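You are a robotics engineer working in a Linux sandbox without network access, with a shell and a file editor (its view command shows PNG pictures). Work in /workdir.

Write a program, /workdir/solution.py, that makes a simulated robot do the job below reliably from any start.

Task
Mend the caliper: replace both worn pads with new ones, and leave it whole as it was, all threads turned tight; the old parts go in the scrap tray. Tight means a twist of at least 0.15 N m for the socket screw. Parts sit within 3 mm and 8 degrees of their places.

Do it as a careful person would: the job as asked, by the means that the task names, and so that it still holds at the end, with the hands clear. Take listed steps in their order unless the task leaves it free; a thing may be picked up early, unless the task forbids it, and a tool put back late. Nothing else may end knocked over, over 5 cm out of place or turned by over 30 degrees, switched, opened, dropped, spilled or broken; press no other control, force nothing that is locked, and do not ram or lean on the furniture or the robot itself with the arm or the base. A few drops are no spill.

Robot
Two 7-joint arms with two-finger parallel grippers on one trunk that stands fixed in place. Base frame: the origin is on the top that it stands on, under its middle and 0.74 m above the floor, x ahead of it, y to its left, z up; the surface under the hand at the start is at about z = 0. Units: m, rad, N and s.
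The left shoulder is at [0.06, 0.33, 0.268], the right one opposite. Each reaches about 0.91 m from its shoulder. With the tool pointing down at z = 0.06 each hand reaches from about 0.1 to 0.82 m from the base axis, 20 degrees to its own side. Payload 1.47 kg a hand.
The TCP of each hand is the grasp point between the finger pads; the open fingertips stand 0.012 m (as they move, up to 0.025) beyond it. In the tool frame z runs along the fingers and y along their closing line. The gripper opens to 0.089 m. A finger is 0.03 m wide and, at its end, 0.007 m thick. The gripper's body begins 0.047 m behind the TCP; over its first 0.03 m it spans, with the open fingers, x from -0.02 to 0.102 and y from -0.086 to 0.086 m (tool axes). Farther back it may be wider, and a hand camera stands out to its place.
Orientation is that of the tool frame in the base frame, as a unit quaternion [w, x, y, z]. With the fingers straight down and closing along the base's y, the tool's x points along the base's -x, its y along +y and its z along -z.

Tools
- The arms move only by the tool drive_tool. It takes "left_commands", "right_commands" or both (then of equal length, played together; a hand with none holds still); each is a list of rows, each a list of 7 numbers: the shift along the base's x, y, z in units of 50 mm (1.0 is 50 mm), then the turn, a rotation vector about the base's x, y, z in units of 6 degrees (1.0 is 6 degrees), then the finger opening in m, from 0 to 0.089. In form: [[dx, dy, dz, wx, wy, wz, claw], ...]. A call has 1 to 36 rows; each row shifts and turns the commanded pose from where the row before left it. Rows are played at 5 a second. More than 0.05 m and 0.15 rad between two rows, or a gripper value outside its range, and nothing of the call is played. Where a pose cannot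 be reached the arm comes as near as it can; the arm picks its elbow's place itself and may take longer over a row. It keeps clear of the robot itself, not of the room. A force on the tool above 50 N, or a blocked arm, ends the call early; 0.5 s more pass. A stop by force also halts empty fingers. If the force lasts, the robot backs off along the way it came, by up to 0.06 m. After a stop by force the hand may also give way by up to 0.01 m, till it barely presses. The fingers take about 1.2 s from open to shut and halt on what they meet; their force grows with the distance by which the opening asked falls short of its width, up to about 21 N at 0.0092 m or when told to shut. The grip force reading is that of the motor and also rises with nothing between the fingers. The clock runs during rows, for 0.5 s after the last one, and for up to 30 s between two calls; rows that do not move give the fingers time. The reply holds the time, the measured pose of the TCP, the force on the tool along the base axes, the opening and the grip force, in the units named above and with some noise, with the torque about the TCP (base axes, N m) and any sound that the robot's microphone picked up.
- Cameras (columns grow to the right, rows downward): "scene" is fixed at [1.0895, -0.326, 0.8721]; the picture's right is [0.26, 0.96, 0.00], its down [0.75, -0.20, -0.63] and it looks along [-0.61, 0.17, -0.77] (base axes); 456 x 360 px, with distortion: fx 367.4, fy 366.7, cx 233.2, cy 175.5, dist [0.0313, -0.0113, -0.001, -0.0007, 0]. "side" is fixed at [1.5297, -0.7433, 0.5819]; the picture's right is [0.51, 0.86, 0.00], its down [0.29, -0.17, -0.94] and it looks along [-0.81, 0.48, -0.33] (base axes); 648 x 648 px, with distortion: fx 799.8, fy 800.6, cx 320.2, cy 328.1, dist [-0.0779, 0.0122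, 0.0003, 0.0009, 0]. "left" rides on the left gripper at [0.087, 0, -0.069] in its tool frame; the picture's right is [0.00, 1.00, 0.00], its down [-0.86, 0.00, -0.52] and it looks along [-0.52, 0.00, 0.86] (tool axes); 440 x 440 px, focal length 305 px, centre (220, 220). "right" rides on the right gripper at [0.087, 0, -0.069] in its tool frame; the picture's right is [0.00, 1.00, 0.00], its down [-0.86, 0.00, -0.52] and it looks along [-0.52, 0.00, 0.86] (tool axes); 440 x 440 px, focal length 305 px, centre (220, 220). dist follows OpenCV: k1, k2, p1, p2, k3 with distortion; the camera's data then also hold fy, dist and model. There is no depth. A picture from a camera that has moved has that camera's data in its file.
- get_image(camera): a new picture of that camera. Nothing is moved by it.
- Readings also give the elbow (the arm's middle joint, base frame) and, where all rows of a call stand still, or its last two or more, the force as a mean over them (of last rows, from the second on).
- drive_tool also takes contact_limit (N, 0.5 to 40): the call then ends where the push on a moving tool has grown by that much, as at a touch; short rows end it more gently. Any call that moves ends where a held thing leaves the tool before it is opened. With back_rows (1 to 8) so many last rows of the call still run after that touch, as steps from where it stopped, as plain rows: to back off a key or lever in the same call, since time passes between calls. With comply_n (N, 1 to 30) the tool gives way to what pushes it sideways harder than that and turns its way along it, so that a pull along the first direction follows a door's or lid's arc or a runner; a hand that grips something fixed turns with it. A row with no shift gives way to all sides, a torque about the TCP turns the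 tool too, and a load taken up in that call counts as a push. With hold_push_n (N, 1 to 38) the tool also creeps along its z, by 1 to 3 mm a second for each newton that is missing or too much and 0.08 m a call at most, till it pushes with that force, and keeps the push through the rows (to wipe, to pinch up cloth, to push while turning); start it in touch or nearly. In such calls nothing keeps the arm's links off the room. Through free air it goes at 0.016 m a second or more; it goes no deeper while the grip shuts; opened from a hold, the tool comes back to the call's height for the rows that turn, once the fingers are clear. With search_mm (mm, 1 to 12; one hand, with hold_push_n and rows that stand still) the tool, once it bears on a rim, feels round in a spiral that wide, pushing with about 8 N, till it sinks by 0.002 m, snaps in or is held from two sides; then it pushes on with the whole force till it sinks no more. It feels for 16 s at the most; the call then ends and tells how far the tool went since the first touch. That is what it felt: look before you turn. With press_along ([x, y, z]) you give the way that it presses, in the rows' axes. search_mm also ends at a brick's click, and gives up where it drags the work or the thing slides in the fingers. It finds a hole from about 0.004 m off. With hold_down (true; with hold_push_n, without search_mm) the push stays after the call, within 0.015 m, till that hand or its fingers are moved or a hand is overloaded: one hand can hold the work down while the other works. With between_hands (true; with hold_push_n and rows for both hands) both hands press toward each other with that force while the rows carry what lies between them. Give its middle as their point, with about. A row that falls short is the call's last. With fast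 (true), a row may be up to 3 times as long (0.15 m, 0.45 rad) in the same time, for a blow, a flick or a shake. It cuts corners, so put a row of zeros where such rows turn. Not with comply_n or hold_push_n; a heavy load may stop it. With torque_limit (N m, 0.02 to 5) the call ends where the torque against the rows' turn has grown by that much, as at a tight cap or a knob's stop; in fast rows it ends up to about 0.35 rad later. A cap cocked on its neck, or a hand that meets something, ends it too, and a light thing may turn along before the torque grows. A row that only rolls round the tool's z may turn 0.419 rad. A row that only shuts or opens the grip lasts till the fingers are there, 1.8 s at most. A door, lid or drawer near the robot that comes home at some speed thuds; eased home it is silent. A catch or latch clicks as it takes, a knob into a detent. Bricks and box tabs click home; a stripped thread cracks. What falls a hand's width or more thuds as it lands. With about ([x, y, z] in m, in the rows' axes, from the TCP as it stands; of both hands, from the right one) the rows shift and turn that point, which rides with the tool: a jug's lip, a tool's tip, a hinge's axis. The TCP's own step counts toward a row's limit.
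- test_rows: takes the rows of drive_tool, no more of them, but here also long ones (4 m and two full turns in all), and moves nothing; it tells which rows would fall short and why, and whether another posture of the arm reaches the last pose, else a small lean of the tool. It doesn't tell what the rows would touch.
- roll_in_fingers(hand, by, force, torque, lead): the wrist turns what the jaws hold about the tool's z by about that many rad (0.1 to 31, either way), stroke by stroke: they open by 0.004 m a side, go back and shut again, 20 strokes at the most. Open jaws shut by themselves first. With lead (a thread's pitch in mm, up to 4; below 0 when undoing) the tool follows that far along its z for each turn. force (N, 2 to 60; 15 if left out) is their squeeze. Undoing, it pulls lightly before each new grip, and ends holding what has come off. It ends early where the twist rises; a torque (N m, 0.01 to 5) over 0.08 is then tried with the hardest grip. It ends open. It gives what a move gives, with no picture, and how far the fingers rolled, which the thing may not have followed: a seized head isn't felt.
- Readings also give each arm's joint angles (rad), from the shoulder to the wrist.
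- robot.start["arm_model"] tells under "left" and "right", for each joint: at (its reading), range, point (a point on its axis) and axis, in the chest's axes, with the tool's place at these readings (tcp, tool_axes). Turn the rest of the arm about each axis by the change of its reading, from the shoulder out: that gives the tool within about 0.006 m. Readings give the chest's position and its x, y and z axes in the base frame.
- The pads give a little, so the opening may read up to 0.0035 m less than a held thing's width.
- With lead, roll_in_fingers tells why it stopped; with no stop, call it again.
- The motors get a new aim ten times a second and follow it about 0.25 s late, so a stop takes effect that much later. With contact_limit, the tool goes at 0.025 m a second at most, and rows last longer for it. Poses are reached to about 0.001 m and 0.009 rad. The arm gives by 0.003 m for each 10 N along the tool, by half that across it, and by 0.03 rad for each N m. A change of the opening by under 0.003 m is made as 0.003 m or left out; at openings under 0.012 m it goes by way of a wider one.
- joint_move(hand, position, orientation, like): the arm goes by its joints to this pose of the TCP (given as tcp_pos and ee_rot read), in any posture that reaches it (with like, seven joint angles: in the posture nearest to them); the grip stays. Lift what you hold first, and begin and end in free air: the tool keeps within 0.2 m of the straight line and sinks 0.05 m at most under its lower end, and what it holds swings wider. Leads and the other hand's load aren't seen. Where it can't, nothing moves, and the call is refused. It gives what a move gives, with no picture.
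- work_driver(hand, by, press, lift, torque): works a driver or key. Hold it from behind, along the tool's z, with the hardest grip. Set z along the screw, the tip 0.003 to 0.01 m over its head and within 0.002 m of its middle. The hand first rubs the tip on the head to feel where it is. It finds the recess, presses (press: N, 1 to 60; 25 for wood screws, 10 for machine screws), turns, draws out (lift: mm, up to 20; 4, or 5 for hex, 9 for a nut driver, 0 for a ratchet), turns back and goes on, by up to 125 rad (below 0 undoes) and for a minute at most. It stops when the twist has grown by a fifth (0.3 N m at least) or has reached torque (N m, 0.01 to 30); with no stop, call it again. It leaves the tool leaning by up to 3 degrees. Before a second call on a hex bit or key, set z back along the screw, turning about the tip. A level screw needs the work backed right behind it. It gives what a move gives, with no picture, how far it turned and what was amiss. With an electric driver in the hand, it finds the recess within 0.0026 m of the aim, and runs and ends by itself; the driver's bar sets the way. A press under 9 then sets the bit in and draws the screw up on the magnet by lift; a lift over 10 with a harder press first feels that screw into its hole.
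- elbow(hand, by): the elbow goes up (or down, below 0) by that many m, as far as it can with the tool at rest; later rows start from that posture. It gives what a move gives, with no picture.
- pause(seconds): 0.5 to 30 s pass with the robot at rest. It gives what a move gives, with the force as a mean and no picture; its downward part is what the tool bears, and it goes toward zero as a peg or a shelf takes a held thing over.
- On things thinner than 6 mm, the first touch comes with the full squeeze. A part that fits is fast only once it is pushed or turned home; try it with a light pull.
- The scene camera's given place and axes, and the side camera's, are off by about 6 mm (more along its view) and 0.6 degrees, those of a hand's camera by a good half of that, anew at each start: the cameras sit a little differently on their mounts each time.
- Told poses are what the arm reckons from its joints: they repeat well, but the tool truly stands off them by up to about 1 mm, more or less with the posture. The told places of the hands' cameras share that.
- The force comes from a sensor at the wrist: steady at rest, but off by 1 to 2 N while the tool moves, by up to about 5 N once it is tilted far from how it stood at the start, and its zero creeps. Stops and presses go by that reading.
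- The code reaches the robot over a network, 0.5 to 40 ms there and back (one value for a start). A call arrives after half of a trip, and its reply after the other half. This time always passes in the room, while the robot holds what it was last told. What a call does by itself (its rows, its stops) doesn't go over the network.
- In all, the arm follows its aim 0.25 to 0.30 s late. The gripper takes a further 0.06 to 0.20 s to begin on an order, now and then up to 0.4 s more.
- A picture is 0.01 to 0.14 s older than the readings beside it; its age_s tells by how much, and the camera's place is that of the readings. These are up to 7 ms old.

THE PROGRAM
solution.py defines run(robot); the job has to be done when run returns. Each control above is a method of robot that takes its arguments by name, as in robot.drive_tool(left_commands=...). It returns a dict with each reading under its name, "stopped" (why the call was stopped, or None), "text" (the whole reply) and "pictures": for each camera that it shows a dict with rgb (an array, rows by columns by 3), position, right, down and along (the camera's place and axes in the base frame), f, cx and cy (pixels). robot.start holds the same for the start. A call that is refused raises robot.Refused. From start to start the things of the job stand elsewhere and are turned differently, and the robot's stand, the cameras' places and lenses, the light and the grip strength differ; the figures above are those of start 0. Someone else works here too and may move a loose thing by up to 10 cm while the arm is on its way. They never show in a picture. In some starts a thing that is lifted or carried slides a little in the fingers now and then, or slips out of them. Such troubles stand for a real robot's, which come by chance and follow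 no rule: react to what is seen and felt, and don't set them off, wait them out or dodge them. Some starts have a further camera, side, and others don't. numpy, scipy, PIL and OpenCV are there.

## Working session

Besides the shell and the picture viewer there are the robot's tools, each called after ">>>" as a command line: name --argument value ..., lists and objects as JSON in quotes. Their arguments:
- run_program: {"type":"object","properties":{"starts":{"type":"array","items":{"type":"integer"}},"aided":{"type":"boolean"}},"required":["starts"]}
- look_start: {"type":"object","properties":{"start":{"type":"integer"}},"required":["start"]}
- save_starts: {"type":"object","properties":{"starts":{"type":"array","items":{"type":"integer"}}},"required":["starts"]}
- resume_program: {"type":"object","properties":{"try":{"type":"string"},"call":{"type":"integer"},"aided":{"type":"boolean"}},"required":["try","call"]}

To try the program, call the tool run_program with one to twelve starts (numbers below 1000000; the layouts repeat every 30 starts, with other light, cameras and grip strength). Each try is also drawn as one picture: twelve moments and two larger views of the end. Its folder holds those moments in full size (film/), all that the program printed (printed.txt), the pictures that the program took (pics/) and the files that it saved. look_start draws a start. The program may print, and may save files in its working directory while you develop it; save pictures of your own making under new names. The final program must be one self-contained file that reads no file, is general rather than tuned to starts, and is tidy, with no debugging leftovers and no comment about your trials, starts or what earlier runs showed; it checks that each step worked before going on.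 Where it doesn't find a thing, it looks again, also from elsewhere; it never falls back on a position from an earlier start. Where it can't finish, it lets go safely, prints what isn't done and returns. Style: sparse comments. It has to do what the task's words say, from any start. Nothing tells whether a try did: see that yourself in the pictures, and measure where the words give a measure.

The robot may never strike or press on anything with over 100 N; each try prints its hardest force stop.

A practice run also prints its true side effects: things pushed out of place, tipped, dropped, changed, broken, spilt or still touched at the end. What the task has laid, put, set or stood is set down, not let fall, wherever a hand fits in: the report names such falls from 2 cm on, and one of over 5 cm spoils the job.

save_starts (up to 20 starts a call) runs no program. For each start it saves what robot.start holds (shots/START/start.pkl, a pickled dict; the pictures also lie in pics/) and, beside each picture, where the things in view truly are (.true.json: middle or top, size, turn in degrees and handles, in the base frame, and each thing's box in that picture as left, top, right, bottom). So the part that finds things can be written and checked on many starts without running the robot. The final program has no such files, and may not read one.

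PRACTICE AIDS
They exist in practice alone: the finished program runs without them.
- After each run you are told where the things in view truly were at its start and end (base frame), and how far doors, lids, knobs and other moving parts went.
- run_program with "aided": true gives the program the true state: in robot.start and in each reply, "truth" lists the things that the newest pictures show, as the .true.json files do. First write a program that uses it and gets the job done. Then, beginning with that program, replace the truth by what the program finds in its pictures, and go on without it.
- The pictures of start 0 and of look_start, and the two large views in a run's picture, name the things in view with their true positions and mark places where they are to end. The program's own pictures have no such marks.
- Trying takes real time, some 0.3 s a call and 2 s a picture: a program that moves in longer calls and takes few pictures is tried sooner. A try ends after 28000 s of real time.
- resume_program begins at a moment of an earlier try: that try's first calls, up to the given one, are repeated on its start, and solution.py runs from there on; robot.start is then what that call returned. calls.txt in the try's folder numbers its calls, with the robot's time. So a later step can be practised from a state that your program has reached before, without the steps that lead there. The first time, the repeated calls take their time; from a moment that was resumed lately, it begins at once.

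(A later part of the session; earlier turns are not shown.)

```bash
cd /workdir; cat src/50_bench.py src/60_handling.py
```

```text
# ---------------------------------------------------------------- finding things and getting about

class Thing:
    def __init__(self, name, shape, T, base=None):
        self.name, self.shape, self.pose, self.base = name, shape, T, base


def filled(shape, part, seats):
    for T in seats:
        shape = shape.joined(part, T)
    return shape


# how each thing looks at the start: shape, then the tint, height and width of its boldest patch, and its symmetry
FIRST_LOOKS = {
    'caliper': (CALIPER.joined(filled(BAR, SCREW, SCREWS_IN_BAR), BAR_SEAT), 'red', 0.08, 0.16, 180),
    'leaflet': (LEAFLET, 'red', 0.1, 0.3, 360),
    'tray': (TRAY, 'orange', 0.01, 0.17, 90),
    'holder': (HOLDER.joined(KEY, KEY_IN_HOLDER), 'yellow', 0.092, 0.05, 360),
    'rack': (filled(RACK, NEW_PAD, PADS_IN_RACK), 'blue', 0.05, 0.09, 360),
}
CAMERA_IN_TOOL = pose((0.087, 0, -0.069), turn(Y * -0.545) @ turn(Z * np.pi / 2))


def raised(T, height):
    return pose(Z * height) @ T


class Bench:
    """What is known of the things on the bench, and the ways to look at them and to move among them."""

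    def __init__(self, robot):
        self.robot = robot
        self.arms = [Arm(robot, side) for side in ('left', 'right')]
        self.things = {}
        self.held, self.hold = None, None

    def add(self, name, shape, T, base=None):
        self.things[name] = Thing(name, shape, base.pose @ T if base else T, base)
        return self.things[name]

    def shift(self, thing, T):
        """Gives a thing a new pose; what sits in it goes along."""
        for other in self.things.values():
            if other.base is thing:
                self.shift(other, T @ inv(thing.pose) @ other.pose)
        thing.pose = T

    def boxes(self, *skip):
        """The boxes of all things but those to skip, the held one where the hand has it."""
        if self.held:
            self.held.pose = self.arm.pose @ self.hold
        return [b for t in self.things.values() if t not in skip for b in placed(t.pose, t.shape.boxes)]

    def obstacles(self):
        leaflet = self.things.get('leaflet')
        wide = placed(leaflet.pose, leaflet.shape.boxes) if leaflet else [box(200, 1100, -900, 900, 0, 270)]
        return self.boxes(self.held, leaflet) + grown(wide, 0.008) + [box(-500, 1500, -1200, 1200, -100, 0)]

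    def room(self, postures, opening, loaded=False):
        """The least gap between the arm, in any of the postures, and what stands around it."""
        hand = hand_balls(opening)
        if loaded and self.held:
            load = at(self.hold, self.held.shape.edges[::3, :3])
            hand = np.vstack([hand, np.c_[load, np.full(len(load), 0.004)]])
        tools, links = zip(*map(self.arm.link_balls, postures))
        hands, links = np.vstack([balls_at(T, hand) for T in tools]), np.vstack(links)
        return min(clearance(np.vstack([hands, links]), self.obstacles() + ROBOT[:3]), clearance(hands, ROBOT[3:]))

    def stations(self, T, joints):
        """Poses over T, each with its posture, from which a swing may start or at which it may end."""
        found = [(0, T, joints)]
        inward = (self.arm.shoulder - T[:3, 3]) * [1, 1, 0]
        for rise in (0.04, 0.08, 0.13, 0.2):
            for pull in (0, 0.4, 0.8):
                A = pose(Z * rise + inward / norm(inward) * rise * pull) @ T
                posture = self.arm.posture(A, joints, 3.0)
                if posture is not None:
                    found.append((rise, A, posture))
                    break
        return found

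    def travel(self, T, claw=None):
        """Takes the hand to T through free air: straight if that is near, else up, across by the joints and down."""
        arm = self.arm
        goal = arm.posture(T, roll=2.9)
        if goal is None:
            raise Trouble('a place is out of reach')
        opening = max(arm.opening, claw or 0)
        if np.abs(goal - arm.joints).max() < 0.3 and self.room(np.linspace(arm.joints, goal, 4)[1:], opening, True) > 0:
            best = 1, arm.aim, None, None
        else:
            best = (-0.002,)
            ends = itertools.product(self.stations(arm.aim, arm.joints), self.stations(T, goal))
            for (_, A, first), (_, B, last) in sorted(ends, key=lambda pair: pair[0][0] + pair[1][0]):
                swing = np.linspace(first, last, 24)
                way = np.array([arm.chain(joints)[0][:3, 3] for joints in swing])
                if way[:, 2].min() < way[[0, -1], 2].min() - 0.04:
                    continue
                if norm(way - np.linspace(way[0], way[-1], 24), axis=1).max() > 0.19:
                    continue
                room = self.room(np.vstack([swing, (arm.joints + first) / 2, (last + goal) / 2]), opening, True)
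                if room > best[0]:
                    best = room, A, B, last
                if room > 0.012:
                    break
            if len(best) == 1:
                raise Trouble('there is no clear way for the arm')
        _, A, B, last = best
        if A is not arm.aim:
            arm.move(A)
            self.check_move()
        if B is not None:
            arm.jump(B, last)
            self.check_move()
        if B is not T or claw not in (None, arm.claw):
            arm.move(T, claw=claw)
            self.check_move()
        if norm(arm.pose[:3, 3] - T[:3, 3]) > 0.008:
            raise Trouble('the arm fell short of its place')

    def check_move(self):
        if self.arm.stopped:
            raise Trouble(f'the arm was stopped: {self.arm.stopped}')

    def look(self, target, distance, avoid=()):
        """A picture of a point from that distance, from a bearing unlike those of the views to avoid."""
        choices = []
        for yaw, tilt in itertools.product(rad(np.arange(0, 360, 30)), rad((0, 15, 30, -15))):
            T = flat(0, 0, yaw) @ DOWN @ spin(Y * tilt)
            camera = T @ CAMERA_IN_TOOL
            T = pose(target - at(camera, np.array([0, -0.12, 1]) * distance)) @ T
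            joints = self.arm.posture(T)
            if joints is not None:
                alike = sum(max(camera[:3, 0] @ view.camera[:3, 0], 0) for view in avoid)
                choices.append((0.3 * np.abs(joints - self.arm.joints).max() + abs(tilt - 0.3) + 2 * alike, T, joints))
        for _, T, joints in sorted(choices, key=lambda choice: choice[0]):
            if self.room([joints], self.arm.opening, True) > 0.015:
                self.travel(T)
                return self.arm.view()
        return None

    def fixed_views(self):
        names = [name for name in self.robot.start['pictures'] if name not in ('left', 'right')]
        return [View(self.robot.get_image(camera=name)['pictures'][name]) for name in names]

    def first_search(self, name, views):
        """The best score and pose of a thing anywhere on the bench."""
        shape, tint, height, width, period = FIRST_LOOKS[name]
        step = max(0.009, width / 18)
        found = [(0, None)]
        for x, y in likely_spots(views, tint, height, width, 5):
            if 'caliper' in self.things and norm(self.things['caliper'].pose[:2, 3] - (x, y)) > 0.7:
                continue
            _, T = scan(shape, yawed(flat(x, y, 0), np.arange(0, period, 12)),
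                        grid(X, Y, max(0.045, width * 0.45), step), views, blur=step)
            found.append(scan(shape, yawed(T, np.arange(-9, 10, 3)), grid(X, Y, 0.016, 0.004), views, blur=0.006))
        return max(found, key=lambda pair: pair[0])

    def survey(self):
        """Finds the caliper, picks the arm for it, parks the other one and finds the other things."""
        views = [View(picture) for picture in self.robot.start['pictures'].values()]
        for arm in self.arms:
            arm.move(raised(arm.aim, max(0.42 - arm.aim[2, 3], 0)))
        score, T = self.first_search('caliper', views)
        if score < 0.55:
            for self.arm in self.arms:
                views += filter(None, [self.look(np.array([0.45, self.arm.shoulder[1] * 0.8, 0]), 0.55)])
                self.park()
            views += self.fixed_views()
            score, T = self.first_search('caliper', views)
        if score < 0.4:
            raise Trouble('the caliper is not to be seen')
        caliper = self.add('caliper', CALIPER, T)
        self.arm, worker = sorted(self.arms, key=lambda arm: -norm(arm.shoulder - T[:3, 3]))
        self.park()
        self.arm = worker
        close = []
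        wanted = ['leaflet', 'tray', 'holder', 'rack']
        for x, y in ((0, 0), (0.27, 0), (-0.27, 0), (0, 0.27), (0, -0.27), (0.3, 0.25), (-0.3, -0.25)):
            close += filter(None, [self.look(at(caliper.pose, (x, y, 0)), 0.55, close)])
            if not (x or y):
                views += self.fixed_views()
            for name in list(wanted):
                score, T = max(self.first_search(name, views + close), self.first_search(name, close),
                               key=lambda pair: pair[0])
                if score > 0.58:
                    self.add(name, FIRST_LOOKS[name][0], T)
                    wanted.remove(name)
            if not wanted:
                return close
        raise Trouble(f'not to be seen: {", ".join(wanted)}')

    def park(self):
        side = np.sign(self.arm.shoulder[1])
        T = flat(0.2, side * 0.64, np.pi + side * 1.15, 0.45) @ DOWN
        if norm(self.arm.pose[:3, 3] - T[:3, 3]) > 0.2:
            self.arm.jump(T, self.arm.posture(T))
            self.check_move()

    def calibrate(self):
        """Finds how the hand camera sits on its mount, from views of the caliper all round."""
        caliper, arm = self.things['caliper'], self.arm
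        heading = np.arctan2(*(caliper.pose[:3, 3] - arm.shoulder)[1::-1])
        for height in (0.24, 0.22):
            way = 1 if arm.joints[6] * arm.axes[6, 2] > 0 else -1
            poses = [pose(caliper.pose[:3, 3]) @ flat(0, 0, heading) @ flat(0, y, np.pi + way * angle, height) @ DOWN
                     for y, angle in ((-0.04, 2.1), (0.04, 0.7), (-0.04, -0.7), (0.04, -2.1))]
            self.travel(poses[0])
            views = [arm.view()]
            for T in poses[1:]:
                steps = arm.roll(arm.aim, gap_between(arm.aim, T)[5])
                arm.play(steps + arm.leg(steps[-1][0], T) + [(T, arm.claw)])
                self.check_move()
                views.append(arm.view())
            result = mount_from(FIRST_LOOKS['caliper'][0], caliper.pose, views)
            if result:
                arm.mount, caliper.pose = result
                return views
        raise Trouble('the hand camera could not be gauged')

# ---------------------------------------------------------------- picking and placing

Grip = namedtuple('Grip', 'tool width claw cost')
HOVER = 0.09
IN_PLACE = spread_of(1.5, 1.5, 0.4, 0.1, 0.1, 0.7)


def grips(height, closing, width, depth, leans, cost=0.0):
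    """Grips round a point on a part's z, closing along its 'x' or 'y', leaning about the closing line."""
    found = []
    for flip, lean in itertools.product((0, np.pi), sorted({s * rad(a) for a in leans for s in (-1, 1)})):
        tip = (depth - 4 * abs(np.sin(lean))) * MM
        tool = (flat(0, 0, flip + (closing == 'x') * np.pi / 2, height * MM) @ DOWN @ spin(Y * lean)
                @ pose((0.0108 * np.sin(lean), 0, tip - tip_at(width * MM))))
        found.append(Grip(tool, width * MM, (width + 9) * MM, cost + abs(lean)))
    return found


PAD_GRIPS = grips(61, 'x', 30, 6.5, (0, 10, 20, 30, 45)) + grips(62, 'y', 5, 6.5, (0, 8, 15), 0.6)
GRIPS = {
    BAR: grips(13, 'x', 24, 8, (0, 10, 20)),
    SPRING: grips(11, 'x', 35, 7, (0, 10, 20, 45)) + grips(12, 'y', 10.5, 6.5, (0, 10), 0.6),
    WORN_PAD: PAD_GRIPS,
    NEW_PAD: PAD_GRIPS,
    KEY: grips(85, 'y', 18, 16, (0, 10, 20)),
}


class Handler(Bench):
    """Takes parts and sets them down, looking before each touch."""

    def sight(self, thing, view, spread, carried=()):
        """Fits a thing near where it is thought to be. Gives the pose and the share of its edges that match."""
        others = self.boxes(thing, *carried)
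        shape = thing.shape
        for part in carried:
            shape = shape.joined(part.shape, inv(thing.pose) @ part.pose)
        _, T = scan(shape, yawed(thing.pose, np.degrees(spread[5]) * np.array([0, -1, -0.5, 0.5, 1])),
                    grid(X, Y, 2 * spread[0], spread[0] / 3), [view], others, spread[0] / 3)
        return refine(shape, T, [view], spread, others, radii=(3, 2.5, 2, 1.5, 1.5))

    def locate(self, thing, view):
        """Finds a thing again in a fresh picture, and looks further if it has been moved. True if it had been."""
        before = thing.pose
        if thing.name == 'caliper':
            T, share = self.sight(thing, view, IN_PLACE)
            if share > 0.4:
                self.shift(thing, T)
            return False
        carried = [t for t in self.things.values() if t.base is thing and t.shape is not WORN_PAD]
        T, share = self.sight(thing, view, STANDING, carried)
        trace('locate', thing.name, share, gap_between(before, T))
        views = [view]
        while share < 0.55:
            shape, others = thing.shape, self.boxes(thing, *carried)
            for part in carried:
                shape = shape.joined(part.shape, inv(thing.pose) @ part.pose)
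            turns = np.arange(-40, 41, 8) if len(views) < 3 else np.arange(0, 360, 8)
            _, T = search(shape, yawed(before, turns), views[-2:], 0.125, others)
            T, share = refine(shape, T, views[-1:], STANDING, others)
            trace('searched', thing.name, share, gap_between(before, T))
            if share < 0.55:
                view = self.look(before[:3, 3], 0.33, views) if len(views) < 4 else None
                if view is None:
                    raise Trouble(f'the {thing.name} is not to be found')
                views.append(view)
        self.shift(thing, T)
        moved = gap_between(before, T)
        return len(views) > 1 or norm(moved[:3]) > 0.025 or norm(moved[3:]) > 0.2

    def reaches(self, T, grip):
        """How awkward it is to come down to the tool pose T with this grip; None if that can't be done."""
        low = self.arm.posture(T)
        high = None if low is None else self.arm.posture(raised(T, HOVER), low)
        if high is None:
            return None
        balls = hand_balls(grip.claw)
        hands = np.vstack([balls_at(raised(T, h), balls) for h in (0, 0.008, 0.02, 0.045, HOVER)])
        links = np.vstack([self.arm.link_balls(joints)[1] for joints in (low, high)])
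        if min(clearance(np.vstack([hands, links]), self.obstacles() + ROBOT[:3]), clearance(hands, ROBOT[3:])) < 0:
            return None
        return 0.05 * low[6] ** 2 + max(0.95 - min(low[3], high[3]), 0)

    def plan(self, part, places, choice=None):
        """The best grip that suits the part where it is and at one of the places (cost, pose), with that place."""
        start, best = part.pose, (np.inf, None, None)
        starts = [(grip, self.reaches(start @ grip.tool, grip)) for grip in choice or GRIPS[part.shape]]
        pairs = [(grip.cost + effort + cost, grip, T) for grip, effort in starts if effort is not None
                 for cost, T in places]
        for cost, grip, T in sorted(pairs, key=lambda pair: pair[0]):
            if cost >= best[0]:
                break
            cost += max(np.arccos(-(T @ grip.tool)[2, 2]) - np.arccos(-grip.tool[2, 2]), 0) * 0.3
            if cost < best[0]:
                part.pose = T
                effort = self.reaches(T @ grip.tool, grip)
                if effort is not None and cost + effort < best[0]:
                    best = cost + effort, grip, T
        part.pose = start
        return best[1:]

    def inspect(self, part, view):
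        """Finds a part in a fresh picture. True if it is not where it was thought to be."""
        if part.base is None:
            return self.locate(part, view)
        root = part.base if part.base.base is None else part.base.base
        if self.locate(root, view):
            return True
        T, share = self.sight(part, view, spread_of(1.2, 1.2, 0.5, 1, 0.5, 1))
        trace('inspect', part.name, share, gap_between(part.pose, T))
        if share > 0.45:
            part.pose = T
        return False

    def take(self, part, places, choice=None):
        """Picks a part up with a grip that suits one of the places, and gives that place."""
        arm = self.arm
        for _ in range(5):
            grip, place = self.plan(part, places(), choice)
            if grip is None:
                raise Trouble(f'no grip suits the {part.name}')
            trace('take', part.name, grip.width, np.round(grip.tool[:3, 2], 2), place[:3, 3])
            self.travel(raised(part.pose @ grip.tool, HOVER), grip.claw)
            if self.inspect(part, arm.view()):
                continue
            T = part.pose @ grip.tool
            arm.move(raised(T, 0.018))
            T = pose(arm.settle(raised(T, 0.018), Z * 0.02, 0.6 * MM)) @ T
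            if arm.move(T, 0.004, contact_limit=7) and arm.grip(0) and -0.004 < arm.opening - grip.width < 0.002:
                self.lift(part, grip)
                return place
            trace('missed', arm.stopped, arm.opening)
            arm.grip(grip.claw)
            arm.move(raised(T, HOVER))
        raise Trouble(f'the {part.name} could not be gripped')

    def lift(self, part, grip):
        arm = self.arm
        seen = inv(arm.pose) @ part.pose
        slide = gap_between(inv(grip.tool), seen)
        self.held, self.hold, self.grasp = part, nudged(inv(grip.tool), slide * [1, 0, 1, 0, 1, 0]), grip
        part.base, top = None, raised(arm.aim, HOVER)
        trace('gripped', arm.opening, slide)
        if not arm.move(raised(arm.aim, 0.016), 0.004, contact_limit=16):
            trace('lift stopped', arm.stopped)
            raise Trouble(f'the {part.name} does not come free')
        arm.move(top, 0.02)
        self.check_move()

    def gauge(self, view):
        """Measures how the part lies in the fingers."""
        arm, part = self.arm, self.held
        axes = arm.pose @ pose(Z * 0.018)
        turns = [axes @ spin(Y * a) @ inv(axes) @ arm.pose @ self.hold for a in rad((0, -2, 2, -4, 4))]
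        _, T = scan(part.shape, turns, grid(axes[:3, 0], axes[:3, 2], 0.003, 0.75 * MM), [view], blur=0.5 * MM)
        T, share = refine(part.shape, T, [view], spread_of(2, 0.6, 1.5, 0.7, 3, 0.7), axes=axes)
        trace('gauge', part.name, share, gap_between(self.hold, inv(arm.pose) @ T), arm.opening)
        if share > 0.45:
            self.hold = inv(arm.pose) @ T
        return share

    def lower(self, target, entry, limit=5):
        """Brings the held part down to target by feel, from entry above it. Gives how far short it stopped."""
        arm = self.arm
        T = target @ inv(self.hold)
        arm.move(raised(T, entry))
        self.check_move()
        T = pose(arm.settle(raised(T, entry), self.hold[:3, 3])) @ T
        marks = [(entry - 0.009, 0.0012), (0.004, 0.004), (-0.003, 0.001)] if entry > 0.02 else [(-0.003, 0.001)]
        steps, last = [], arm.aim
        for height, step in marks:
            steps += arm.leg(last, raised(T, height), step)
            last = raised(T, height)
        arm.play(steps, contact_limit=limit)
        short = (arm.pose @ self.hold)[2, 3] - target[2, 3]
        trace('lowered', self.held.name, short, arm.stopped, arm.force, gap_between(target, arm.pose @ self.hold))
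        return short

    def release(self, base):
        arm, part = self.arm, self.held
        part.pose, part.base, self.held = arm.pose @ self.hold, base, None
        arm.grip(self.grasp.claw)
        arm.play(arm.leg(arm.aim, raised(arm.aim, 0.02), 0.01) + arm.leg(raised(arm.aim, 0.02), raised(arm.aim, HOVER)))
        self.check_move()
```

```bash
cd /workdir; cat build.py devtail.py lib.py; ls e*.py; cat e1.py; cat t5.py; cat t2.py
```

```text
import sys,glob,base64,re
src=''.join(open(f).read() for f in sorted(glob.glob('src/*.py')))
if len(sys.argv)>1 and sys.argv[1]!='final':
    src+=open('devtail.py').read()
    if len(sys.argv)>2: src+='\nBLOB=%r\n'%base64.b64encode(open(sys.argv[2],'rb').read()).decode()
    src+=open(sys.argv[1]).read()
else:
    src=''.join(l for l in src.splitlines(True) if not re.match(r'\s*trace\(',l))
compile(src,'s','exec'); open('solution.py','w').write(src); print(src.count('\n'),'lines')

# ---- development only
import pickle, base64, traceback, time as _time
np.set_printoptions(precision=4, suppress=True, linewidth=200)
_LAST = {}
def trace(*a):
    out = []
    for x in a:
        if isinstance(x, np.ndarray) and x.shape == (6,): x = np.round(x * 1000, 1)
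        if isinstance(x, (float, np.floating)): x = round(float(x), 4)
        out.append(x)
    print('[%d %.0fs]' % (_LAST.get('n', 0), _LAST.get('t', 0)), *out)
class Spy:
    def __init__(s, robot, extra=None):
        s._r = robot; s.Refused = robot.Refused; s.start = dict(extra or {}); s.start.update(robot.start)
        if extra: s.start['pictures'] = extra['pictures']
    def __getattr__(s, k):
        f = getattr(s._r, k)
        def g(**kw):
            r = f(**kw); _LAST['n'] = _LAST.get('n', 0) + 1; _LAST['t'] = r.get('t', _LAST.get('t', 0))
            if r.get('truth'): _LAST['truth'] = r['truth']
            ex = [l for l in r['text'].split('\n') if l and not l.startswith(('left_', 'right_', 'chest', 't:', 'left joints', 'right joints'))]
            if ex and k != 'get_image': trace('  <%s>' % k, ' | '.join(ex)[:330])
            return r
        return g
SHAPES = {k: v for k, v in globals().items() if isinstance(v, Shape)}
def save_state(job, tag):
    name = lambda s: next(k for k, v in SHAPES.items() if v is s)
    st = dict(n=_LAST['n'], side=job.arm.side, mount=job.arm.mount, home=job.arm.home, claw=job.arm.claw, aim=job.arm.aim,
              things=[(t.name, name(t.shape), t.pose, t.base and t.base.name) for t in job.things.values()],
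              held=job.held and job.held.name, hold=job.hold, grasp=tuple(getattr(job, 'grasp', ()) or ()), tag=tag,
              start={k: (v if k != 'pictures' else dict.fromkeys(v)) for k, v in job.robot.start.items() if k in ('arm_model', 'pictures')})
    pickle.dump(st, open('state_%03d.pkl' % _LAST['n'], 'wb')); trace('STATE', tag)
def load_state(cls, robot, blob):
    st = pickle.loads(base64.b64decode(blob)); _LAST['n'] = st['n']
    job = cls(Spy(robot, st['start'])); job.arm = a = [a for a in job.arms if a.side == st['side']][0]
    a.mount, a.home, a.claw, a.aim = st['mount'], st['home'], st['claw'], st['aim']
    for n, s, T, b in st['things']: job.add(n, SHAPES[s], T)
    for n, s, T, b in st['things']: job.things[n].base = b and job.things[b]
    job.held, job.hold = st['held'] and job.things[st['held']], st['hold']
    if st['grasp']: job.grasp = Grip(*st['grasp'])
    return job, st['tag']
import glob,time,sys
for f in sorted(glob.glob('src/*.py')): exec(open(f).read())
exec(open('devtail.py').read())
from dev import *
from summ import load
def hview(f,mount,opening=.089):
    p=loadpic(f); tool=camera_pose(p)@inv(pose((0.088,0,-0.069))@pose(R=CAMERA_IN_TOOL[:3,:3]))
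    v=View(p,mount,placed(tool,finger_boxes(opening))); v.tool=tool; return v
def show(v,items,s=3,crop=None,label=''):
    U=[];O=[]
    for sh,T in items:
        others=[b for s2,T2 in items if T2 is not T for b in placed(T2,s2.boxes)]
        _,uv,n=v.edges_of(sh,T,others)
        if len(uv): o,w=v.edge_offsets(uv,n,1.5); U.append(uv); O.append((abs(o)<.9)&(w>.3))
    return overlay(v.rgb,np.vstack(U),np.concatenate(O),s=s,crop=crop,label=label)
def state(f):
    st=pickle.load(open(f,'rb')); st['T']={n:T for n,s,T,b in st['things']}; st['S']={n:SHAPES[s] for n,s,T,b in st['things']}; return st
e1.py
e2.py
e3.py
def unpack(job):
    th = job.things
    cal, rack, holder = th['caliper'], th['rack'], th['holder']
    rack.shape, holder.shape = RACK, HOLDER
    job.add('key', KEY, KEY_IN_HOLDER, holder); job.add('bar', BAR, BAR_SEAT, cal)
    for k in (0, 1):
        job.add(f'new pad {k+1}', NEW_PAD, PADS_IN_RACK[k], rack)
        job.add(f'worn pad {k+1}', WORN_PAD, PAD_SEATS[k], cal)
        job.add(f'spring {k+1}', SPRING, SPRING_SEATS[k], cal)
def run(robot):
    job = Handler(Spy(robot)); th = job.things
    job.survey()
    for t in th.values(): trace(t.name, t.pose[:2, 3], np.degrees(yaw_of(t.pose)))
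    job.calibrate(); trace('mount', gap_between(np.eye(4), job.arm.mount), th['caliper'].pose[:3, 3], np.degrees(yaw_of(th['caliper'].pose)))
    unpack(job); save_state(job, 'surveyed')
    cal = th['caliper']
    over = lambda: [(0, cal.pose @ flat(0, 0.058, a, 0.128)) for a in (0, 1.57, 3.14)]
    T = job.take(th['key'], over)
    job.travel(raised(T @ inv(job.hold), 0.03))
    v = job.arm.view(); job.gauge(v); job.locate(cal, v); trace(cal.pose[:3, 3])
    job.arm.rest(); save_state(job, 'key')
from t2 import *
exec(open('src/40_arm.py').read())
class Fake:
    def __init__(s,st): s.start=st
if __name__=='__main__':
  d,o=truth(0)
  for side,sg in (('right',-1),):
    a=Arm(Fake(d),side)
    for s in ():
        d2,_=load(s); b=Arm(Fake(d2),side)
        print(side,np.round(gap_between(a.chain(b.joints)[0],b.pose)*1000,1))
    for r in (.13,.17,.21,.25,.35,.5,.65,.70,.72,.75):
        for lean in (0,-20,-30,12):
            T=flat(.06+r*np.cos(.5),sg*(.33-r*np.sin(.5)),np.pi-sg*.5,.09)@DOWN@spin(Y*rad(lean))
            t=time.time(); q=a.posture(T)
            print(r,lean,None if q is None else np.round(q,2),'%.0fms'%((time.time()-t)*1000),end=' | ')
        print()
from t1 import *
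def truth(s):
    d,th=load(s); o={}
    g=lambda n:[t for t in th if t['name']==n]
    F=lambda t:flat(*t['centre'][:2],rad(t['yaw']))
    for k,n in (('caliper','retaining bar'),('tray','scrap tray'),('leaflet','leaflet')):
        if g(n): o[k]=F(g(n)[0])
    if g('hex key'): o['holder']=F(g('hex key')[0])@inv(flat(-0.035,0,np.pi/2))
    p=g('new brake pad')
    if len(p)>=2:
        c=np.mean([t['centre'] for t in p],0); o['rack']=flat(c[0],c[1],rad(p[0]['yaw']))@pose((0,-0.0022,0))
    return d,o
SH=dict(caliper=WHOLE,tray=TRAY,leaflet=LEAFLET,holder=FULL_HOLDER,rack=FULL_RACK)
def hsl(v):
    rgb = cv2.GaussianBlur(v.rgb.astype(np.float32), (0, 0), 0.8) + 2
    plain = (rgb.max(2) < 1.35 * rgb.min(2)) & (rgb.mean(2) > 60)
    rgb = rgb / np.median(rgb[plain], axis=0)
    return cv2.cvtColor(rgb.astype(np.float32),cv2.COLOR_RGB2HSV)
if __name__=='__main__':
  acc={}
  for s in range(30):
    d,o=truth(s)
    for c,p in d['pictures'].items():
        v=View(p); H=hsl(v)
        for k,T in o.items():
            sh=SH[k]; P=at(T,sh.dots); ok=~hidden(v.camera[:3,3],P,placed(T,sh.boxes)); uv=v.project(P); ok&=v.inside(uv)
            for t in set(sh.tints):
                m=ok&(sh.tints==t)
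                if m.sum()>15:
                    h=H[(uv[m,1]+.5).astype(int),(uv[m,0]+.5).astype(int)].copy(); h[:,0]=(h[:,0]+60)%360-60
                    if list(TINTS)[t] not in('black','white','slate'): h=h[h[:,1]>0.3]
                    if len(h)>10: acc.setdefault((k,list(TINTS)[t]),[]).append(h)
  for k,v in acc.items():
    a=np.vstack(v); med=np.array([np.median(x,0) for x in v])
    print(k,len(v),'all',np.round(np.percentile(a,[10,25,50,75,90],axis=0).T,2).tolist(),'med',np.round(np.percentile(med,[5,50,95],axis=0).T,2).tolist())
  for f,pts in (('runs/010_start0/pics/153_right.png',[(230,160),(230,250),(370,170),(355,280)]),('runs/010_start0/pics/157_right.png',[(220,200),(298,190)])):
    H=hsl(View(loadpic(f))); print([np.round(H[y,x],2) for x,y in pts])
```

```bash
cd /workdir; cat e2.py; echo ------; cat e3.py; echo -----; cat dev.py mont.py summ.py; ls runs; ls runs/015_start0 runs/014_start0 2>/dev/null
```

```text
def run(robot):
    job, _ = load_state(Handler, robot, BLOB); arm = job.arm; th = job.things
    job.hold = pose((-0.0002, 0, 0.0945)) @ DOWN
    cal = th['caliper']; S = at(cal.pose, (0, 0.058, 0.128)); tip = job.hold[:3, 3]
    def st(tag):
        trace(tag, 'tip', np.round((at(arm.pose, tip) - S) * 1000, 2), 'yaw', round(np.degrees(yaw_of(arm.pose)), 1), 'F', arm.force, 'M', arm.moment, 'aim', np.round((at(arm.aim, tip) - S) * 1000, 2))
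    R0 = arm.aim[:3, :3]
    st('start')
    for d in (0, 0.7, 1.4, 2.1):
        T = pose(S + R0[:, 1] * d * MM - R0 @ tip, R0)
        arm.move(raised(T, 0.004), 0.01); st('over')
        T = pose(arm.settle(raised(T, 0.004), tip, 0.2 * MM)) @ T; arm.rest(); st('settled %s' % d)
        arm.move(raised(T, -0.006), 0.001, contact_limit=4); st('down')
        for k in range(4):
            arm.play(arm.roll(arm.aim, 0.3, 0.1), hold_push_n=6); st('rolled')
            arm.aim = pose(np.r_[arm.aim[:2, 3], arm.pose[2, 3]], arm.aim[:3, :3])
        arm.move(raised(arm.aim, 0.009), 0.003); st('up')
------
def run(robot):
    job, _ = load_state(Handler, robot, BLOB); arm = job.arm; th = job.things
    job.hold = pose((-0.0002, 0, 0.0945)) @ DOWN
    cal = th['caliper']; S = at(cal.pose, (0, 0.058, 0.128)); tip = job.hold[:3, 3]
    def st(tag):
        trace(tag, 'tip', np.round((at(arm.pose, tip) - S) * 1000, 2), 'j7', arm.joints[[2, 6]], 'F', arm.force, 'M', arm.moment, 'aim', np.round((at(arm.aim, tip) - S) * 1000, 2))
    for sh, tl in ((0.5, 0), (1, 0), (2, 0), (5, 0), (0, 0.004), (0, 0.01), (0, 0.02), (0, 0.05), (0, .1)):
        try:
            a = [sh / 50, 0, 0, tl / rad(6), 0, 0.4 / rad(6), 0]
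            robot.drive_tool(right_commands=[a, [-x for x in a]]); print('ok', sh, tl)
        except robot.Refused as e: print('refused', sh, tl)
    heading = np.arctan2(*(S - arm.shoulder)[1::-1])
    def tool(a, z): return flat(S[0], S[1], heading + np.pi + a, S[2] + z) @ DOWN @ pose(-tip)
    def arc(a, b, z, step=0.41):
        n = int(np.ceil(abs(b - a) / step)); return [(tool(a + (b - a) * k / n, z), 0) for k in range(1, n + 1)]
    A = rad(150)
    job.travel(tool(-A, 0.02)); st('start')
    top = 0.0
    def stroke(a, b, top, step=0.41, **k):
        T = tool(a, top + 0.002)
        if norm(arm.aim[:3, 3] - T[:3, 3]) > 1e-4: arm.move(T, 0.01)
        st(' over')
        arm.play([(T, 0)] * 3 + arc(a, b, top + 0.002, step), hold_push_n=5, **k); st(' turned')
        return at(arm.pose, tip)[2] - S[2]
    def back(b, a, z, top):
        arm.aim = tool(b, z - 0.0015)
        arm.play([(tool(b, top + 0.002), 0)] * 2 + arc(b, a, top + 0.002))
        arm.aim = raised(arm.aim, (arm.pose[2, 3] - arm.aim[2, 3]))
    for k in range(10):
        z = stroke(-A, A, top)
        if z < top - 0.0024: top = z + 0.0043
        trace('undo', k, top)
        if k < 9: back(A, -A, z, top)
    arm.aim = tool(A, z - 0.0015); arm.move(tool(A, top + 0.003), 0.002); st('out'); arm.move(tool(A, top + 0.02)); arm.view(); st('up')
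    save_state(job, 'loose')
    for k in range(7):
        z = stroke(A, -A, top)
        if z < top - 0.003: top = z + 0.0043
        trace('do', k, top)
        back(-A, A, z, top)
        if top < 0.0014: break
    for k in range(3):
        z = stroke(A, -A, top, 0.1, torque_limit=0.15)
        if arm.stopped: break
        top = z + 0.0043; back(-A, A, z, top)
    for k in range(14):
        arm.play(arm.roll(arm.aim, -0.08, 0.04) + [(nudged(arm.aim, np.r_[0, 0, 0, 0, 0, -0.08]), 0)] * 2, hold_push_n=5); st('more'); trace(np.degrees(yaw_of(arm.pose)))
-----
import json,glob,pickle,numpy as np,cv2
from PIL import Image
def loadpic(f):
    d=json.load(open(f[:-4]+'.json'))
    d={k:(np.array(v) if isinstance(v,list) else v) for k,v in d.items()}
    d['rgb']=np.array(Image.open(f).convert('RGB')); return d
def sheet(ims,out,cols=3):
    h=max(i.shape[0] for i in ims);w=max(i.shape[1] for i in ims)
    M=np.zeros((h*((len(ims)+cols-1)//cols),w*min(cols,len(ims)),3),np.uint8)
    for k,i in enumerate(ims): M[(k//cols)*h:(k//cols)*h+i.shape[0],(k%cols)*w:(k%cols)*w+i.shape[1]]=i
    Image.fromarray(M).save(out)
def overlay(rgb,uv,ok=None,s=2,crop=None,label=''):
    im=cv2.resize(rgb,None,fx=s,fy=s,interpolation=cv2.INTER_CUBIC)
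    for i,p in enumerate(uv):
        if np.all(np.abs(p)<2000):
            cv2.circle(im,(int(round(((p[0]+.5)*s-.5)*8)),int(round(((p[1]+.5)*s-.5)*8))),8,(0,255,0) if ok is None or ok[i] else (255,0,255),-1,cv2.LINE_AA,3)
    if crop is not None:
        x0,y0,x1,y1=[int(c*s) for c in crop]; im=im[max(y0,0):y1,max(x0,0):x1].copy()
    cv2.putText(im,label,(3,14),0,0.5,(0,255,255),1)
    return im
import sys
from PIL import Image, ImageDraw
def mont(files,out,cols=3,scale=1.5,crop=None):
    ims=[Image.open(f).convert('RGB') for f in files]
    if crop: ims=[i.crop(crop) for i in ims]
    ims=[i.resize((int(i.width*scale),int(i.height*scale)),Image.LANCZOS) for i in ims]
    w=max(i.width for i in ims);h=max(i.height for i in ims)
    M=Image.new('RGB',(w*min(cols,len(ims)),h*((len(ims)+cols-1)//cols)))
    for i,im in enumerate(ims):
        ImageDraw.Draw(im).text((3,3),files[i].split('/')[-1],fill=(0,255,0))
        M.paste(im,((i%cols)*w,(i//cols)*h))
    M.save(out)
if __name__=='__main__':
    mont(sys.argv[4:],sys.argv[1],int(sys.argv[2]),float(sys.argv[3]))
import json,pickle,glob,sys
import numpy as np
def load(s):
    d=pickle.load(open(f'shots/{s}/start.pkl','rb'))
    th={}
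    for f in sorted(glob.glob(f'shots/{s}/pics/*.true.json')):
        for t in json.load(open(f))['things']:
            if 'centre' in t: th[(t['name'],tuple(t['centre']))]=t
    return d,list(th.values())
if __name__=='__main__':
  for s in range(30):
    d,th=load(s)
    def g(n):
        return ' '.join('(%.2f,%.2f,%d)'%(t['centre'][0],t['centre'][1],t['yaw']) for t in th if t['name']==n) or '-'
    print(s,'side' in d['pictures'],'L',np.round(d['left_tcp_pos'],2),'R',np.round(d['right_tcp_pos'],2),'bar',g('retaining bar'),'key',g('hex key'),'kh',g('key holder'),'pads',g('new brake pad'),'tray',g('scrap tray'),'leaf',g('leaflet'), set(t['name'] for t in th)-{'retaining bar','hex key','key holder','new brake pad','scrap tray','leaflet','pad spring','worn pad','socket screw','brake caliper','pad holder'} or '')
003_start0
004_start0
005_start0
006_start0
007_start0
007_start3
008_start0
009_start0
010_start0
011_start0
012_start0
013_start0
014_start0
runs/014_start0:
calls.txt
film
film.png
pics
printed.txt
solution.py
state_059.pkl
```

View /workdir/start0/pics/000_scene.png

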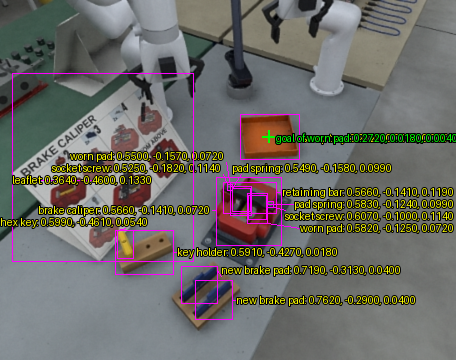

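View /workdir/start0/pics/000_side.png

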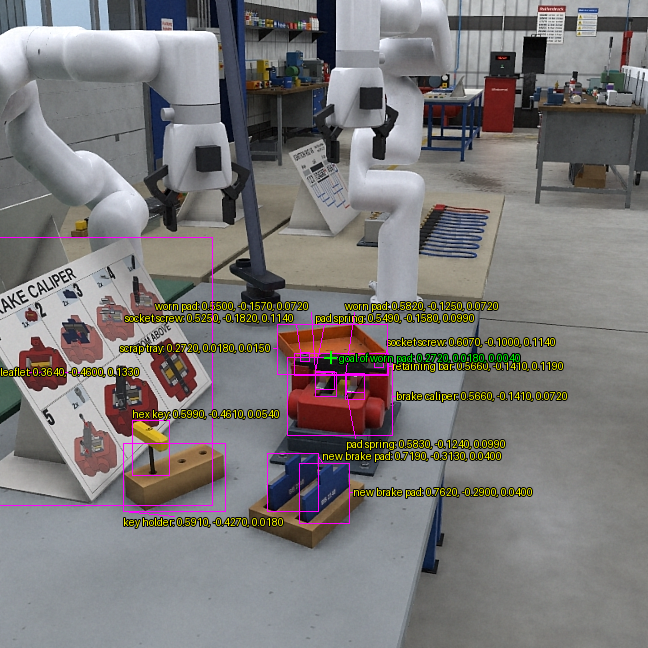

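```bash
cd /workdir; cut -c1-260 runs/014_start0/printed.txt | grep -v '<drive_tool>' | head -150
```

```text
ok 0.5 0
ok 1 0
refused 2 0
refused 5 0
ok 0 0.004
ok 0 0.01
ok 0 0.02
ok 0 0.05
ok 0 0.1
[27 72s] start tip [-0.3  -0.04 19.63] j7 [0.021 2.618] F [-0.4  0.1 -0.1] M [-0.01 -0.06  0.01] aim [ 0.  0. 20.]
[28 73s]  over tip [-0.4   0.16  1.93] j7 [0.021 2.618] F [-0.2  0.8 -0.2] M [-0.11 -0.04  0.01] aim [0. 0. 2.]
[29 77s]  turned tip [-0.25  0.15 -3.37] j7 [ 0.201 -2.613] F [-3.6 -0.3  6.7] M [-0.03  0.35 -0.01] aim [0. 0. 2.]
[29 77s] undo 0 0.0009
[31 81s]  over tip [-0.28  0.28  2.53] j7 [0.056 2.615] F [ 0.1 -0.2 -0.6] M [0.03 0.02 0.01] aim [0.   0.   2.93]
[32 85s]  turned tip [-0.23  0.19 -2.47] j7 [ 0.227 -2.606] F [-1.6  0.6  4.8] M [-0.09  0.08  0.  ] aim [0.   0.   2.93]
[32 85s] undo 1 0.0018
[34 90s]  over tip [ 0.02 -0.26  3.83] j7 [0.079 2.62 ] F [-0.1  0.2 -0.3] M [-0.03 -0.01  0.01] aim [0.   0.   3.83]
[35 94s]  turned tip [-0.16  0.09 -1.47] j7 [ 0.244 -2.599] F [-2.2 -0.5  5.6] M [-0.09  0.14 -0.01] aim [0.   0.   3.83]
[35 94s] undo 2 0.0028
[37 98s]  over tip [-0.35  0.22  5.63] j7 [0.091 2.618] F [ 0.  -0.3 -0.7] M [0.03 0.   0.01] aim [0.   0.   4.83]
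[38 102s]  turned tip [ 0.16  0.07 -0.47] j7 [ 0.251 -2.606] F [-1.9 -0.3  5.3] M [-0.09  0.14  0.01] aim [0.   0.   4.83]
[38 102s] undo 3 0.0038
[40 106s]  over tip [ 0.15 -0.08  6.63] j7 [0.101 2.62 ] F [ 0.   0.4 -0.7] M [-0.06 -0.01  0.01] aim [0.   0.   5.83]
[41 110s]  turned tip [-0.35  0.25  0.63] j7 [ 0.26  -2.606] F [-2.   0.   3.7] M [-0.06  0.04  0.  ] aim [0.   0.   5.83]
[41 110s] undo 4 0.0049
[43 115s]  over tip [-0.3  -0.29  7.53] j7 [0.108 2.625] F [-0.1  0.3 -0.3] M [-0.05 -0.01  0.02] aim [0.   0.   6.93]
[44 119s]  turned tip [-0.25  0.15  1.83] j7 [ 0.265 -2.608] F [-0.9  0.2  3.7] M [-0.05  0.14  0.  ] aim [0.   0.   6.93]
[44 119s] undo 5 0.0061
[46 123s]  over tip [0.05 0.61 8.73] j7 [0.115 2.628] F [ 0.   0.5 -0.3] M [-0.08  0.    0.02] aim [0.   0.   8.13]
[47 127s]  turned tip [-0.11  0.18  2.63] j7 [ 0.265 -2.611] F [-1.9 -0.1  5.9] M [-0.03  0.21  0.  ] aim [0.   0.   8.13]
[47 127s] undo 6 0.0069
[49 132s]  over tip [0.52 0.14 9.23] j7 [0.119 2.623] F [ 0.2 -0.1 -0.5] M [0.02 0.02 0.01] aim [0.   0.   8.93]
[50 136s]  turned tip [0.3  0.25 3.03] j7 [ 0.267 -2.613] F [-2.2 -0.2  5.3] M [-0.01  0.1   0.01] aim [0.   0.   8.93]
[50 136s] undo 7 0.0073
[52 140s]  over tip [-0.13  0.04  9.53] j7 [0.12  2.621] F [ 0.1  0.4 -0.3] M [-0.07  0.01  0.01] aim [0.   0.   9.33]
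[53 144s]  turned tip [-0.03  0.24  3.03] j7 [ 0.271 -2.608] F [ 0.1 -0.1  3.2] M [-0.02  0.    0.01] aim [0.   0.   9.33]
[53 144s] undo 8 0.0073
[55 149s]  over tip [-0.13 -0.16  9.33] j7 [0.122 2.621] F [-0.4  0.1 -0.1] M [-0.02 -0.05  0.01] aim [0.   0.   9.33]
[56 153s]  turned tip [0.16 0.52 2.83] j7 [ 0.272 -2.609] F [-0.1 -0.4  3.2] M [-0.03  0.02  0.01] aim [0.   0.   9.33]
[56 153s] undo 9 0.0071
[57 154s] out tip [-0.44  0.42  9.13] j7 [ 0.272 -2.604] F [ 0.2  0.  -0.6] M [-0.01  0.02  0.01] aim [ 0.    0.   10.13]
[59 155s] up tip [-0.26 -0.07 25.83] j7 [ 0.271 -2.608] F [-0.2  0.3 -0.3] M [-0.05 -0.03  0.01] aim [ 0.    0.   27.13]
[59 155s] STATE loose
[60 156s]  over tip [-0.36 -0.27  8.13] j7 [ 0.271 -2.604] F [-0.1  0.1 -0.6] M [-0.02 -0.03  0.02] aim [0.   0.   9.13]
[61 160s]  turned tip [0.03 0.09 1.83] j7 [0.105 2.623] F [-1.6  0.2  4.2] M [-0.04  0.09  0.02] aim [0.   0.   9.13]
[61 160s] do 0 0.0061
[63 165s]  over tip [-0.21  0.33  7.73] j7 [ 0.239 -2.606] F [-0.1  0.5 -0.3] M [-0.08 -0.01  0.01] aim [0.   0.   8.13]
[64 169s]  turned tip [-0.27  0.19  0.83] j7 [0.08 2.63] F [-1.5 -0.1  4.2] M [-0.01  0.05  0.03] aim [0.   0.   8.13]
[64 169s] do 1 0.0051
[66 173s]  over tip [-0.3  -0.38  7.63] j7 [ 0.22  -2.599] F [-0.3  0.4 -0.4] M [-0.06 -0.05  0.01] aim [0.   0.   7.13]
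[67 177s]  turned tip [-0.05  0.16 -0.17] j7 [0.063 2.625] F [-1.1  0.3  3.3] M [-0.03  0.06  0.03] aim [0.   0.   7.13]
[67 177s] do 2 0.0041
[69 181s]  over tip [-1.13 -0.06  6.93] j7 [ 0.209 -2.606] F [ 0.1 -0.1 -0.3] M [0.02 0.   0.01] aim [0.   0.   6.13]
[70 186s]  turned tip [-0.42  0.18 -1.07] j7 [0.056 2.623] F [-0.5  0.2  3.9] M [-0.07  0.09  0.03] aim [0.   0.   6.13]
[70 186s] do 3 0.0032
[72 190s]  over tip [-0.41  0.18  4.93] j7 [ 0.206 -2.613] F [ 0.   0.3 -0.2] M [-0.04  0.    0.02] aim [0.   0.   5.23]
[73 194s]  turned tip [ 0.05  0.26 -2.37] j7 [0.049 2.627] F [-1.5 -0.1  4.2] M [-0.05  0.08  0.02] aim [0.   0.   5.23]
[73 194s] do 4 0.0019
[75 198s]  over tip [-0.35  0.25  3.33] j7 [ 0.208 -2.602] F [0.5 0.1 0.3] M [-0.01  0.06  0.01] aim [0.   0.   3.93]
[76 202s]  turned tip [-0.22  0.08  2.03] j7 [0.054 2.618] F [-1.6  0.   3.7] M [-0.13  0.05  0.01] aim [0.   0.   3.93]
[76 202s] do 5 0.0019
[78 207s]  over tip [-0.08  0.24  3.43] j7 [ 0.209 -2.597] F [-0.4 -0.1  2.1] M [-0.02 -0.02  0.  ] aim [0.   0.   3.93]
[79 211s]  turned tip [-0.25  0.06  2.23] j7 [0.058 2.62 ] F [-1.4 -0.3  3.9] M [-0.01  0.03  0.02] aim [0.   0.   3.93]
[79 211s] do 6 0.0019
[81 215s]  over tip [-0.37  0.07  3.83] j7 [ 0.213 -2.602] F [-0.1  0.3  0.5] M [-0.06 -0.02  0.  ] aim [0.   0.   3.93]
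[83 227s]  turned tip [ 0.03 -0.07  1.83] j7 [0.063 2.618] F [-1.7 -0.3  4.4] M [0.03 0.03 0.02] aim [0.   0.   3.93]
[85 232s]  over tip [-0.24  0.12  8.23] j7 [ 0.206 -2.609] F [-0.1  0.  -0.2] M [ 0.   -0.03  0.01] aim [0.   0.   8.13]
[87 244s]  turned tip [0.07 0.04 0.93] j7 [0.056 2.618] F [-2.  -1.3  4.2] M [-0.11  0.05  0.03] aim [0.   0.   8.13]
[89 248s]  over tip [-0.89  0.42  6.83] j7 [ 0.199 -2.609] F [-0.2  0.2 -0.3] M [-0.04 -0.02  0.01] aim [0.   0.   7.23]
[91 260s]  turned tip [-0.25  0.04 -0.17] j7 [0.065 2.22 ] F [-0.3 -0.1  1. ] M [-0.02 -0.06  0.01] aim [-0.25  0.04 -0.17]
[92 261s] more tip [-0.15 -0.07 -0.17] j7 [0.063 2.299] F [-1.74 -1.05  5.47] M [-0.03  0.14  0.12] aim [-0.26  0.02 -0.17]
[92 261s] -113.669
[93 263s] more tip [-0.08  0.08 -0.17] j7 [0.059 2.368] F [-1.91 -1.13  4.38] M [-0.03 -0.02  0.28] aim [-0.27  0.   -0.17]
[93 263s] -117.7383
[94 264s] more tip [-0.08 -0.11 -0.27] j7 [0.058 2.442] F [-2.   -1.09  3.95] M [-0.11 -0.07  0.36] aim [-0.29 -0.02 -0.17]
[94 264s] -122.0021
[95 265s] more tip [-0.09  0.03 -0.27] j7 [0.056 2.52 ] F [-1.81 -1.55  4.62] M [0.   0.   0.44] aim [-0.3  -0.04 -0.17]
[95 265s] -126.5109
[96 267s] more tip [-0.18  0.   -0.27] j7 [0.054 2.595] F [-1.42 -1.64  4.46] M [0.02 0.01 0.49] aim [-0.32 -0.06 -0.17]
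[96 267s] -130.8177
[97 268s] more tip [-0.24  0.25 -0.27] j7 [0.051 2.672] F [-1.84 -1.59  4.26] M [ 0.01 -0.03  0.56] aim [-0.34 -0.07 -0.17]
[97 268s] -135.4391
[98 269s] more tip [-0.09  0.11 -0.36] j7 [0.049 2.754] F [-1.53 -1.73  4.37] M [ 0.02 -0.01  0.63] aim [-0.36 -0.09 -0.17]
[98 269s] -140.0137
[99 271s] more tip [-0.29  0.14 -0.37] j7 [0.047 2.834] F [-2.04 -1.53  4.78] M [ 0.04 -0.06  0.7 ] aim [-0.38 -0.1  -0.17]
[99 271s] -144.6154
[100 272s] more tip [ 0.18  0.32 -0.36] j7 [0.045 2.915] F [-1.23 -1.06  3.89] M [-0.03 -0.04  0.71] aim [-0.4  -0.11 -0.17]
[100 272s] -149.1478
[101 273s] more tip [ 0.29  0.38 -0.56] j7 [0.044 2.99 ] F [-2.55 -1.11  4.97] M [-0.06 -0.08  0.75] aim [-0.42 -0.12 -0.17]
[101 273s] -153.5122
[102 275s] more tip [ 0.32  0.41 -1.17] j7 [-0.058  3.058] F [-2.12 -1.    4.58] M [ 0.01 -0.17  0.75] aim [-0.45 -0.13 -0.17]
[102 275s] -157.7397
[103 276s] more tip [-0.63  0.59 -2.07] j7 [-1.03  3.06] F [-0.72 -0.95  3.52] M [ 0.09 -0.22  0.79] aim [-0.47 -0.14 -0.17]
[103 276s] -162.7515
[104 277s] more tip [ 0.03  0.82 -2.57] j7 [-1.279  3.061] F [ 0.01 -0.57  3.18] M [-0.16 -0.08  0.84] aim [-0.5  -0.14 -0.17]
[104 277s] -167.2565
[105 279s] more tip [ 0.16  0.52 -2.87] j7 [-1.4   3.06] F [-1.95 -0.99  3.96] M [ 0.14 -0.24  0.92] aim [-0.52 -0.14 -0.17]
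[105 279s] -171.6245
```

```bash
cd /workdir; grep '<' runs/014_start0/printed.txt | cut -c1-330 | sed -n 1,200p | awk '{$1="";$2="";print}' | sort | uniq -c | sort -rn | head -40; cat runs/014_start0/calls.txt | cut -c1-200 | sed -n 25,70p
```

```text
      1   <drive_tool> stopped in row 18 (right hand): the torque grew by the amount asked; the commanded pose is now the measured one
25 58.9 s get_image
26 61.1 s drive_tool
27 62.0 s drive_tool
28 62.9 s drive_tool
29 63.9 s drive_tool
30 64.8 s drive_tool
31 65.7 s drive_tool
32 66.7 s drive_tool
33 67.6 s drive_tool
34 71.8 s joint_move
35 72.8 s drive_tool
36 76.9 s drive_tool
37 80.4 s drive_tool
38 81.2 s drive_tool
39 85.3 s drive_tool
40 88.8 s drive_tool
41 89.5 s drive_tool
42 93.7 s drive_tool
43 97.2 s drive_tool
44 97.9 s drive_tool
45 102.1 s drive_tool
46 105.6 s drive_tool
47 106.3 s drive_tool
48 110.5 s drive_tool
49 114.2 s drive_tool
50 114.9 s drive_tool
51 119.0 s drive_tool
52 122.6 s drive_tool
53 123.3 s drive_tool
54 127.4 s drive_tool
55 131.1 s drive_tool
56 131.8 s drive_tool
57 135.9 s drive_tool
58 139.6 s drive_tool
59 140.3 s drive_tool
60 144.4 s drive_tool
61 148.1 s drive_tool
62 148.8 s drive_tool
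63 152.9 s drive_tool
64 154.4 s drive_tool
65 155.2 s drive_tool
66 155.2 s get_image
67 156.2 s drive_tool
68 160.3 s drive_tool
69 163.8 s drive_tool
70 164.6 s drive_tool
```

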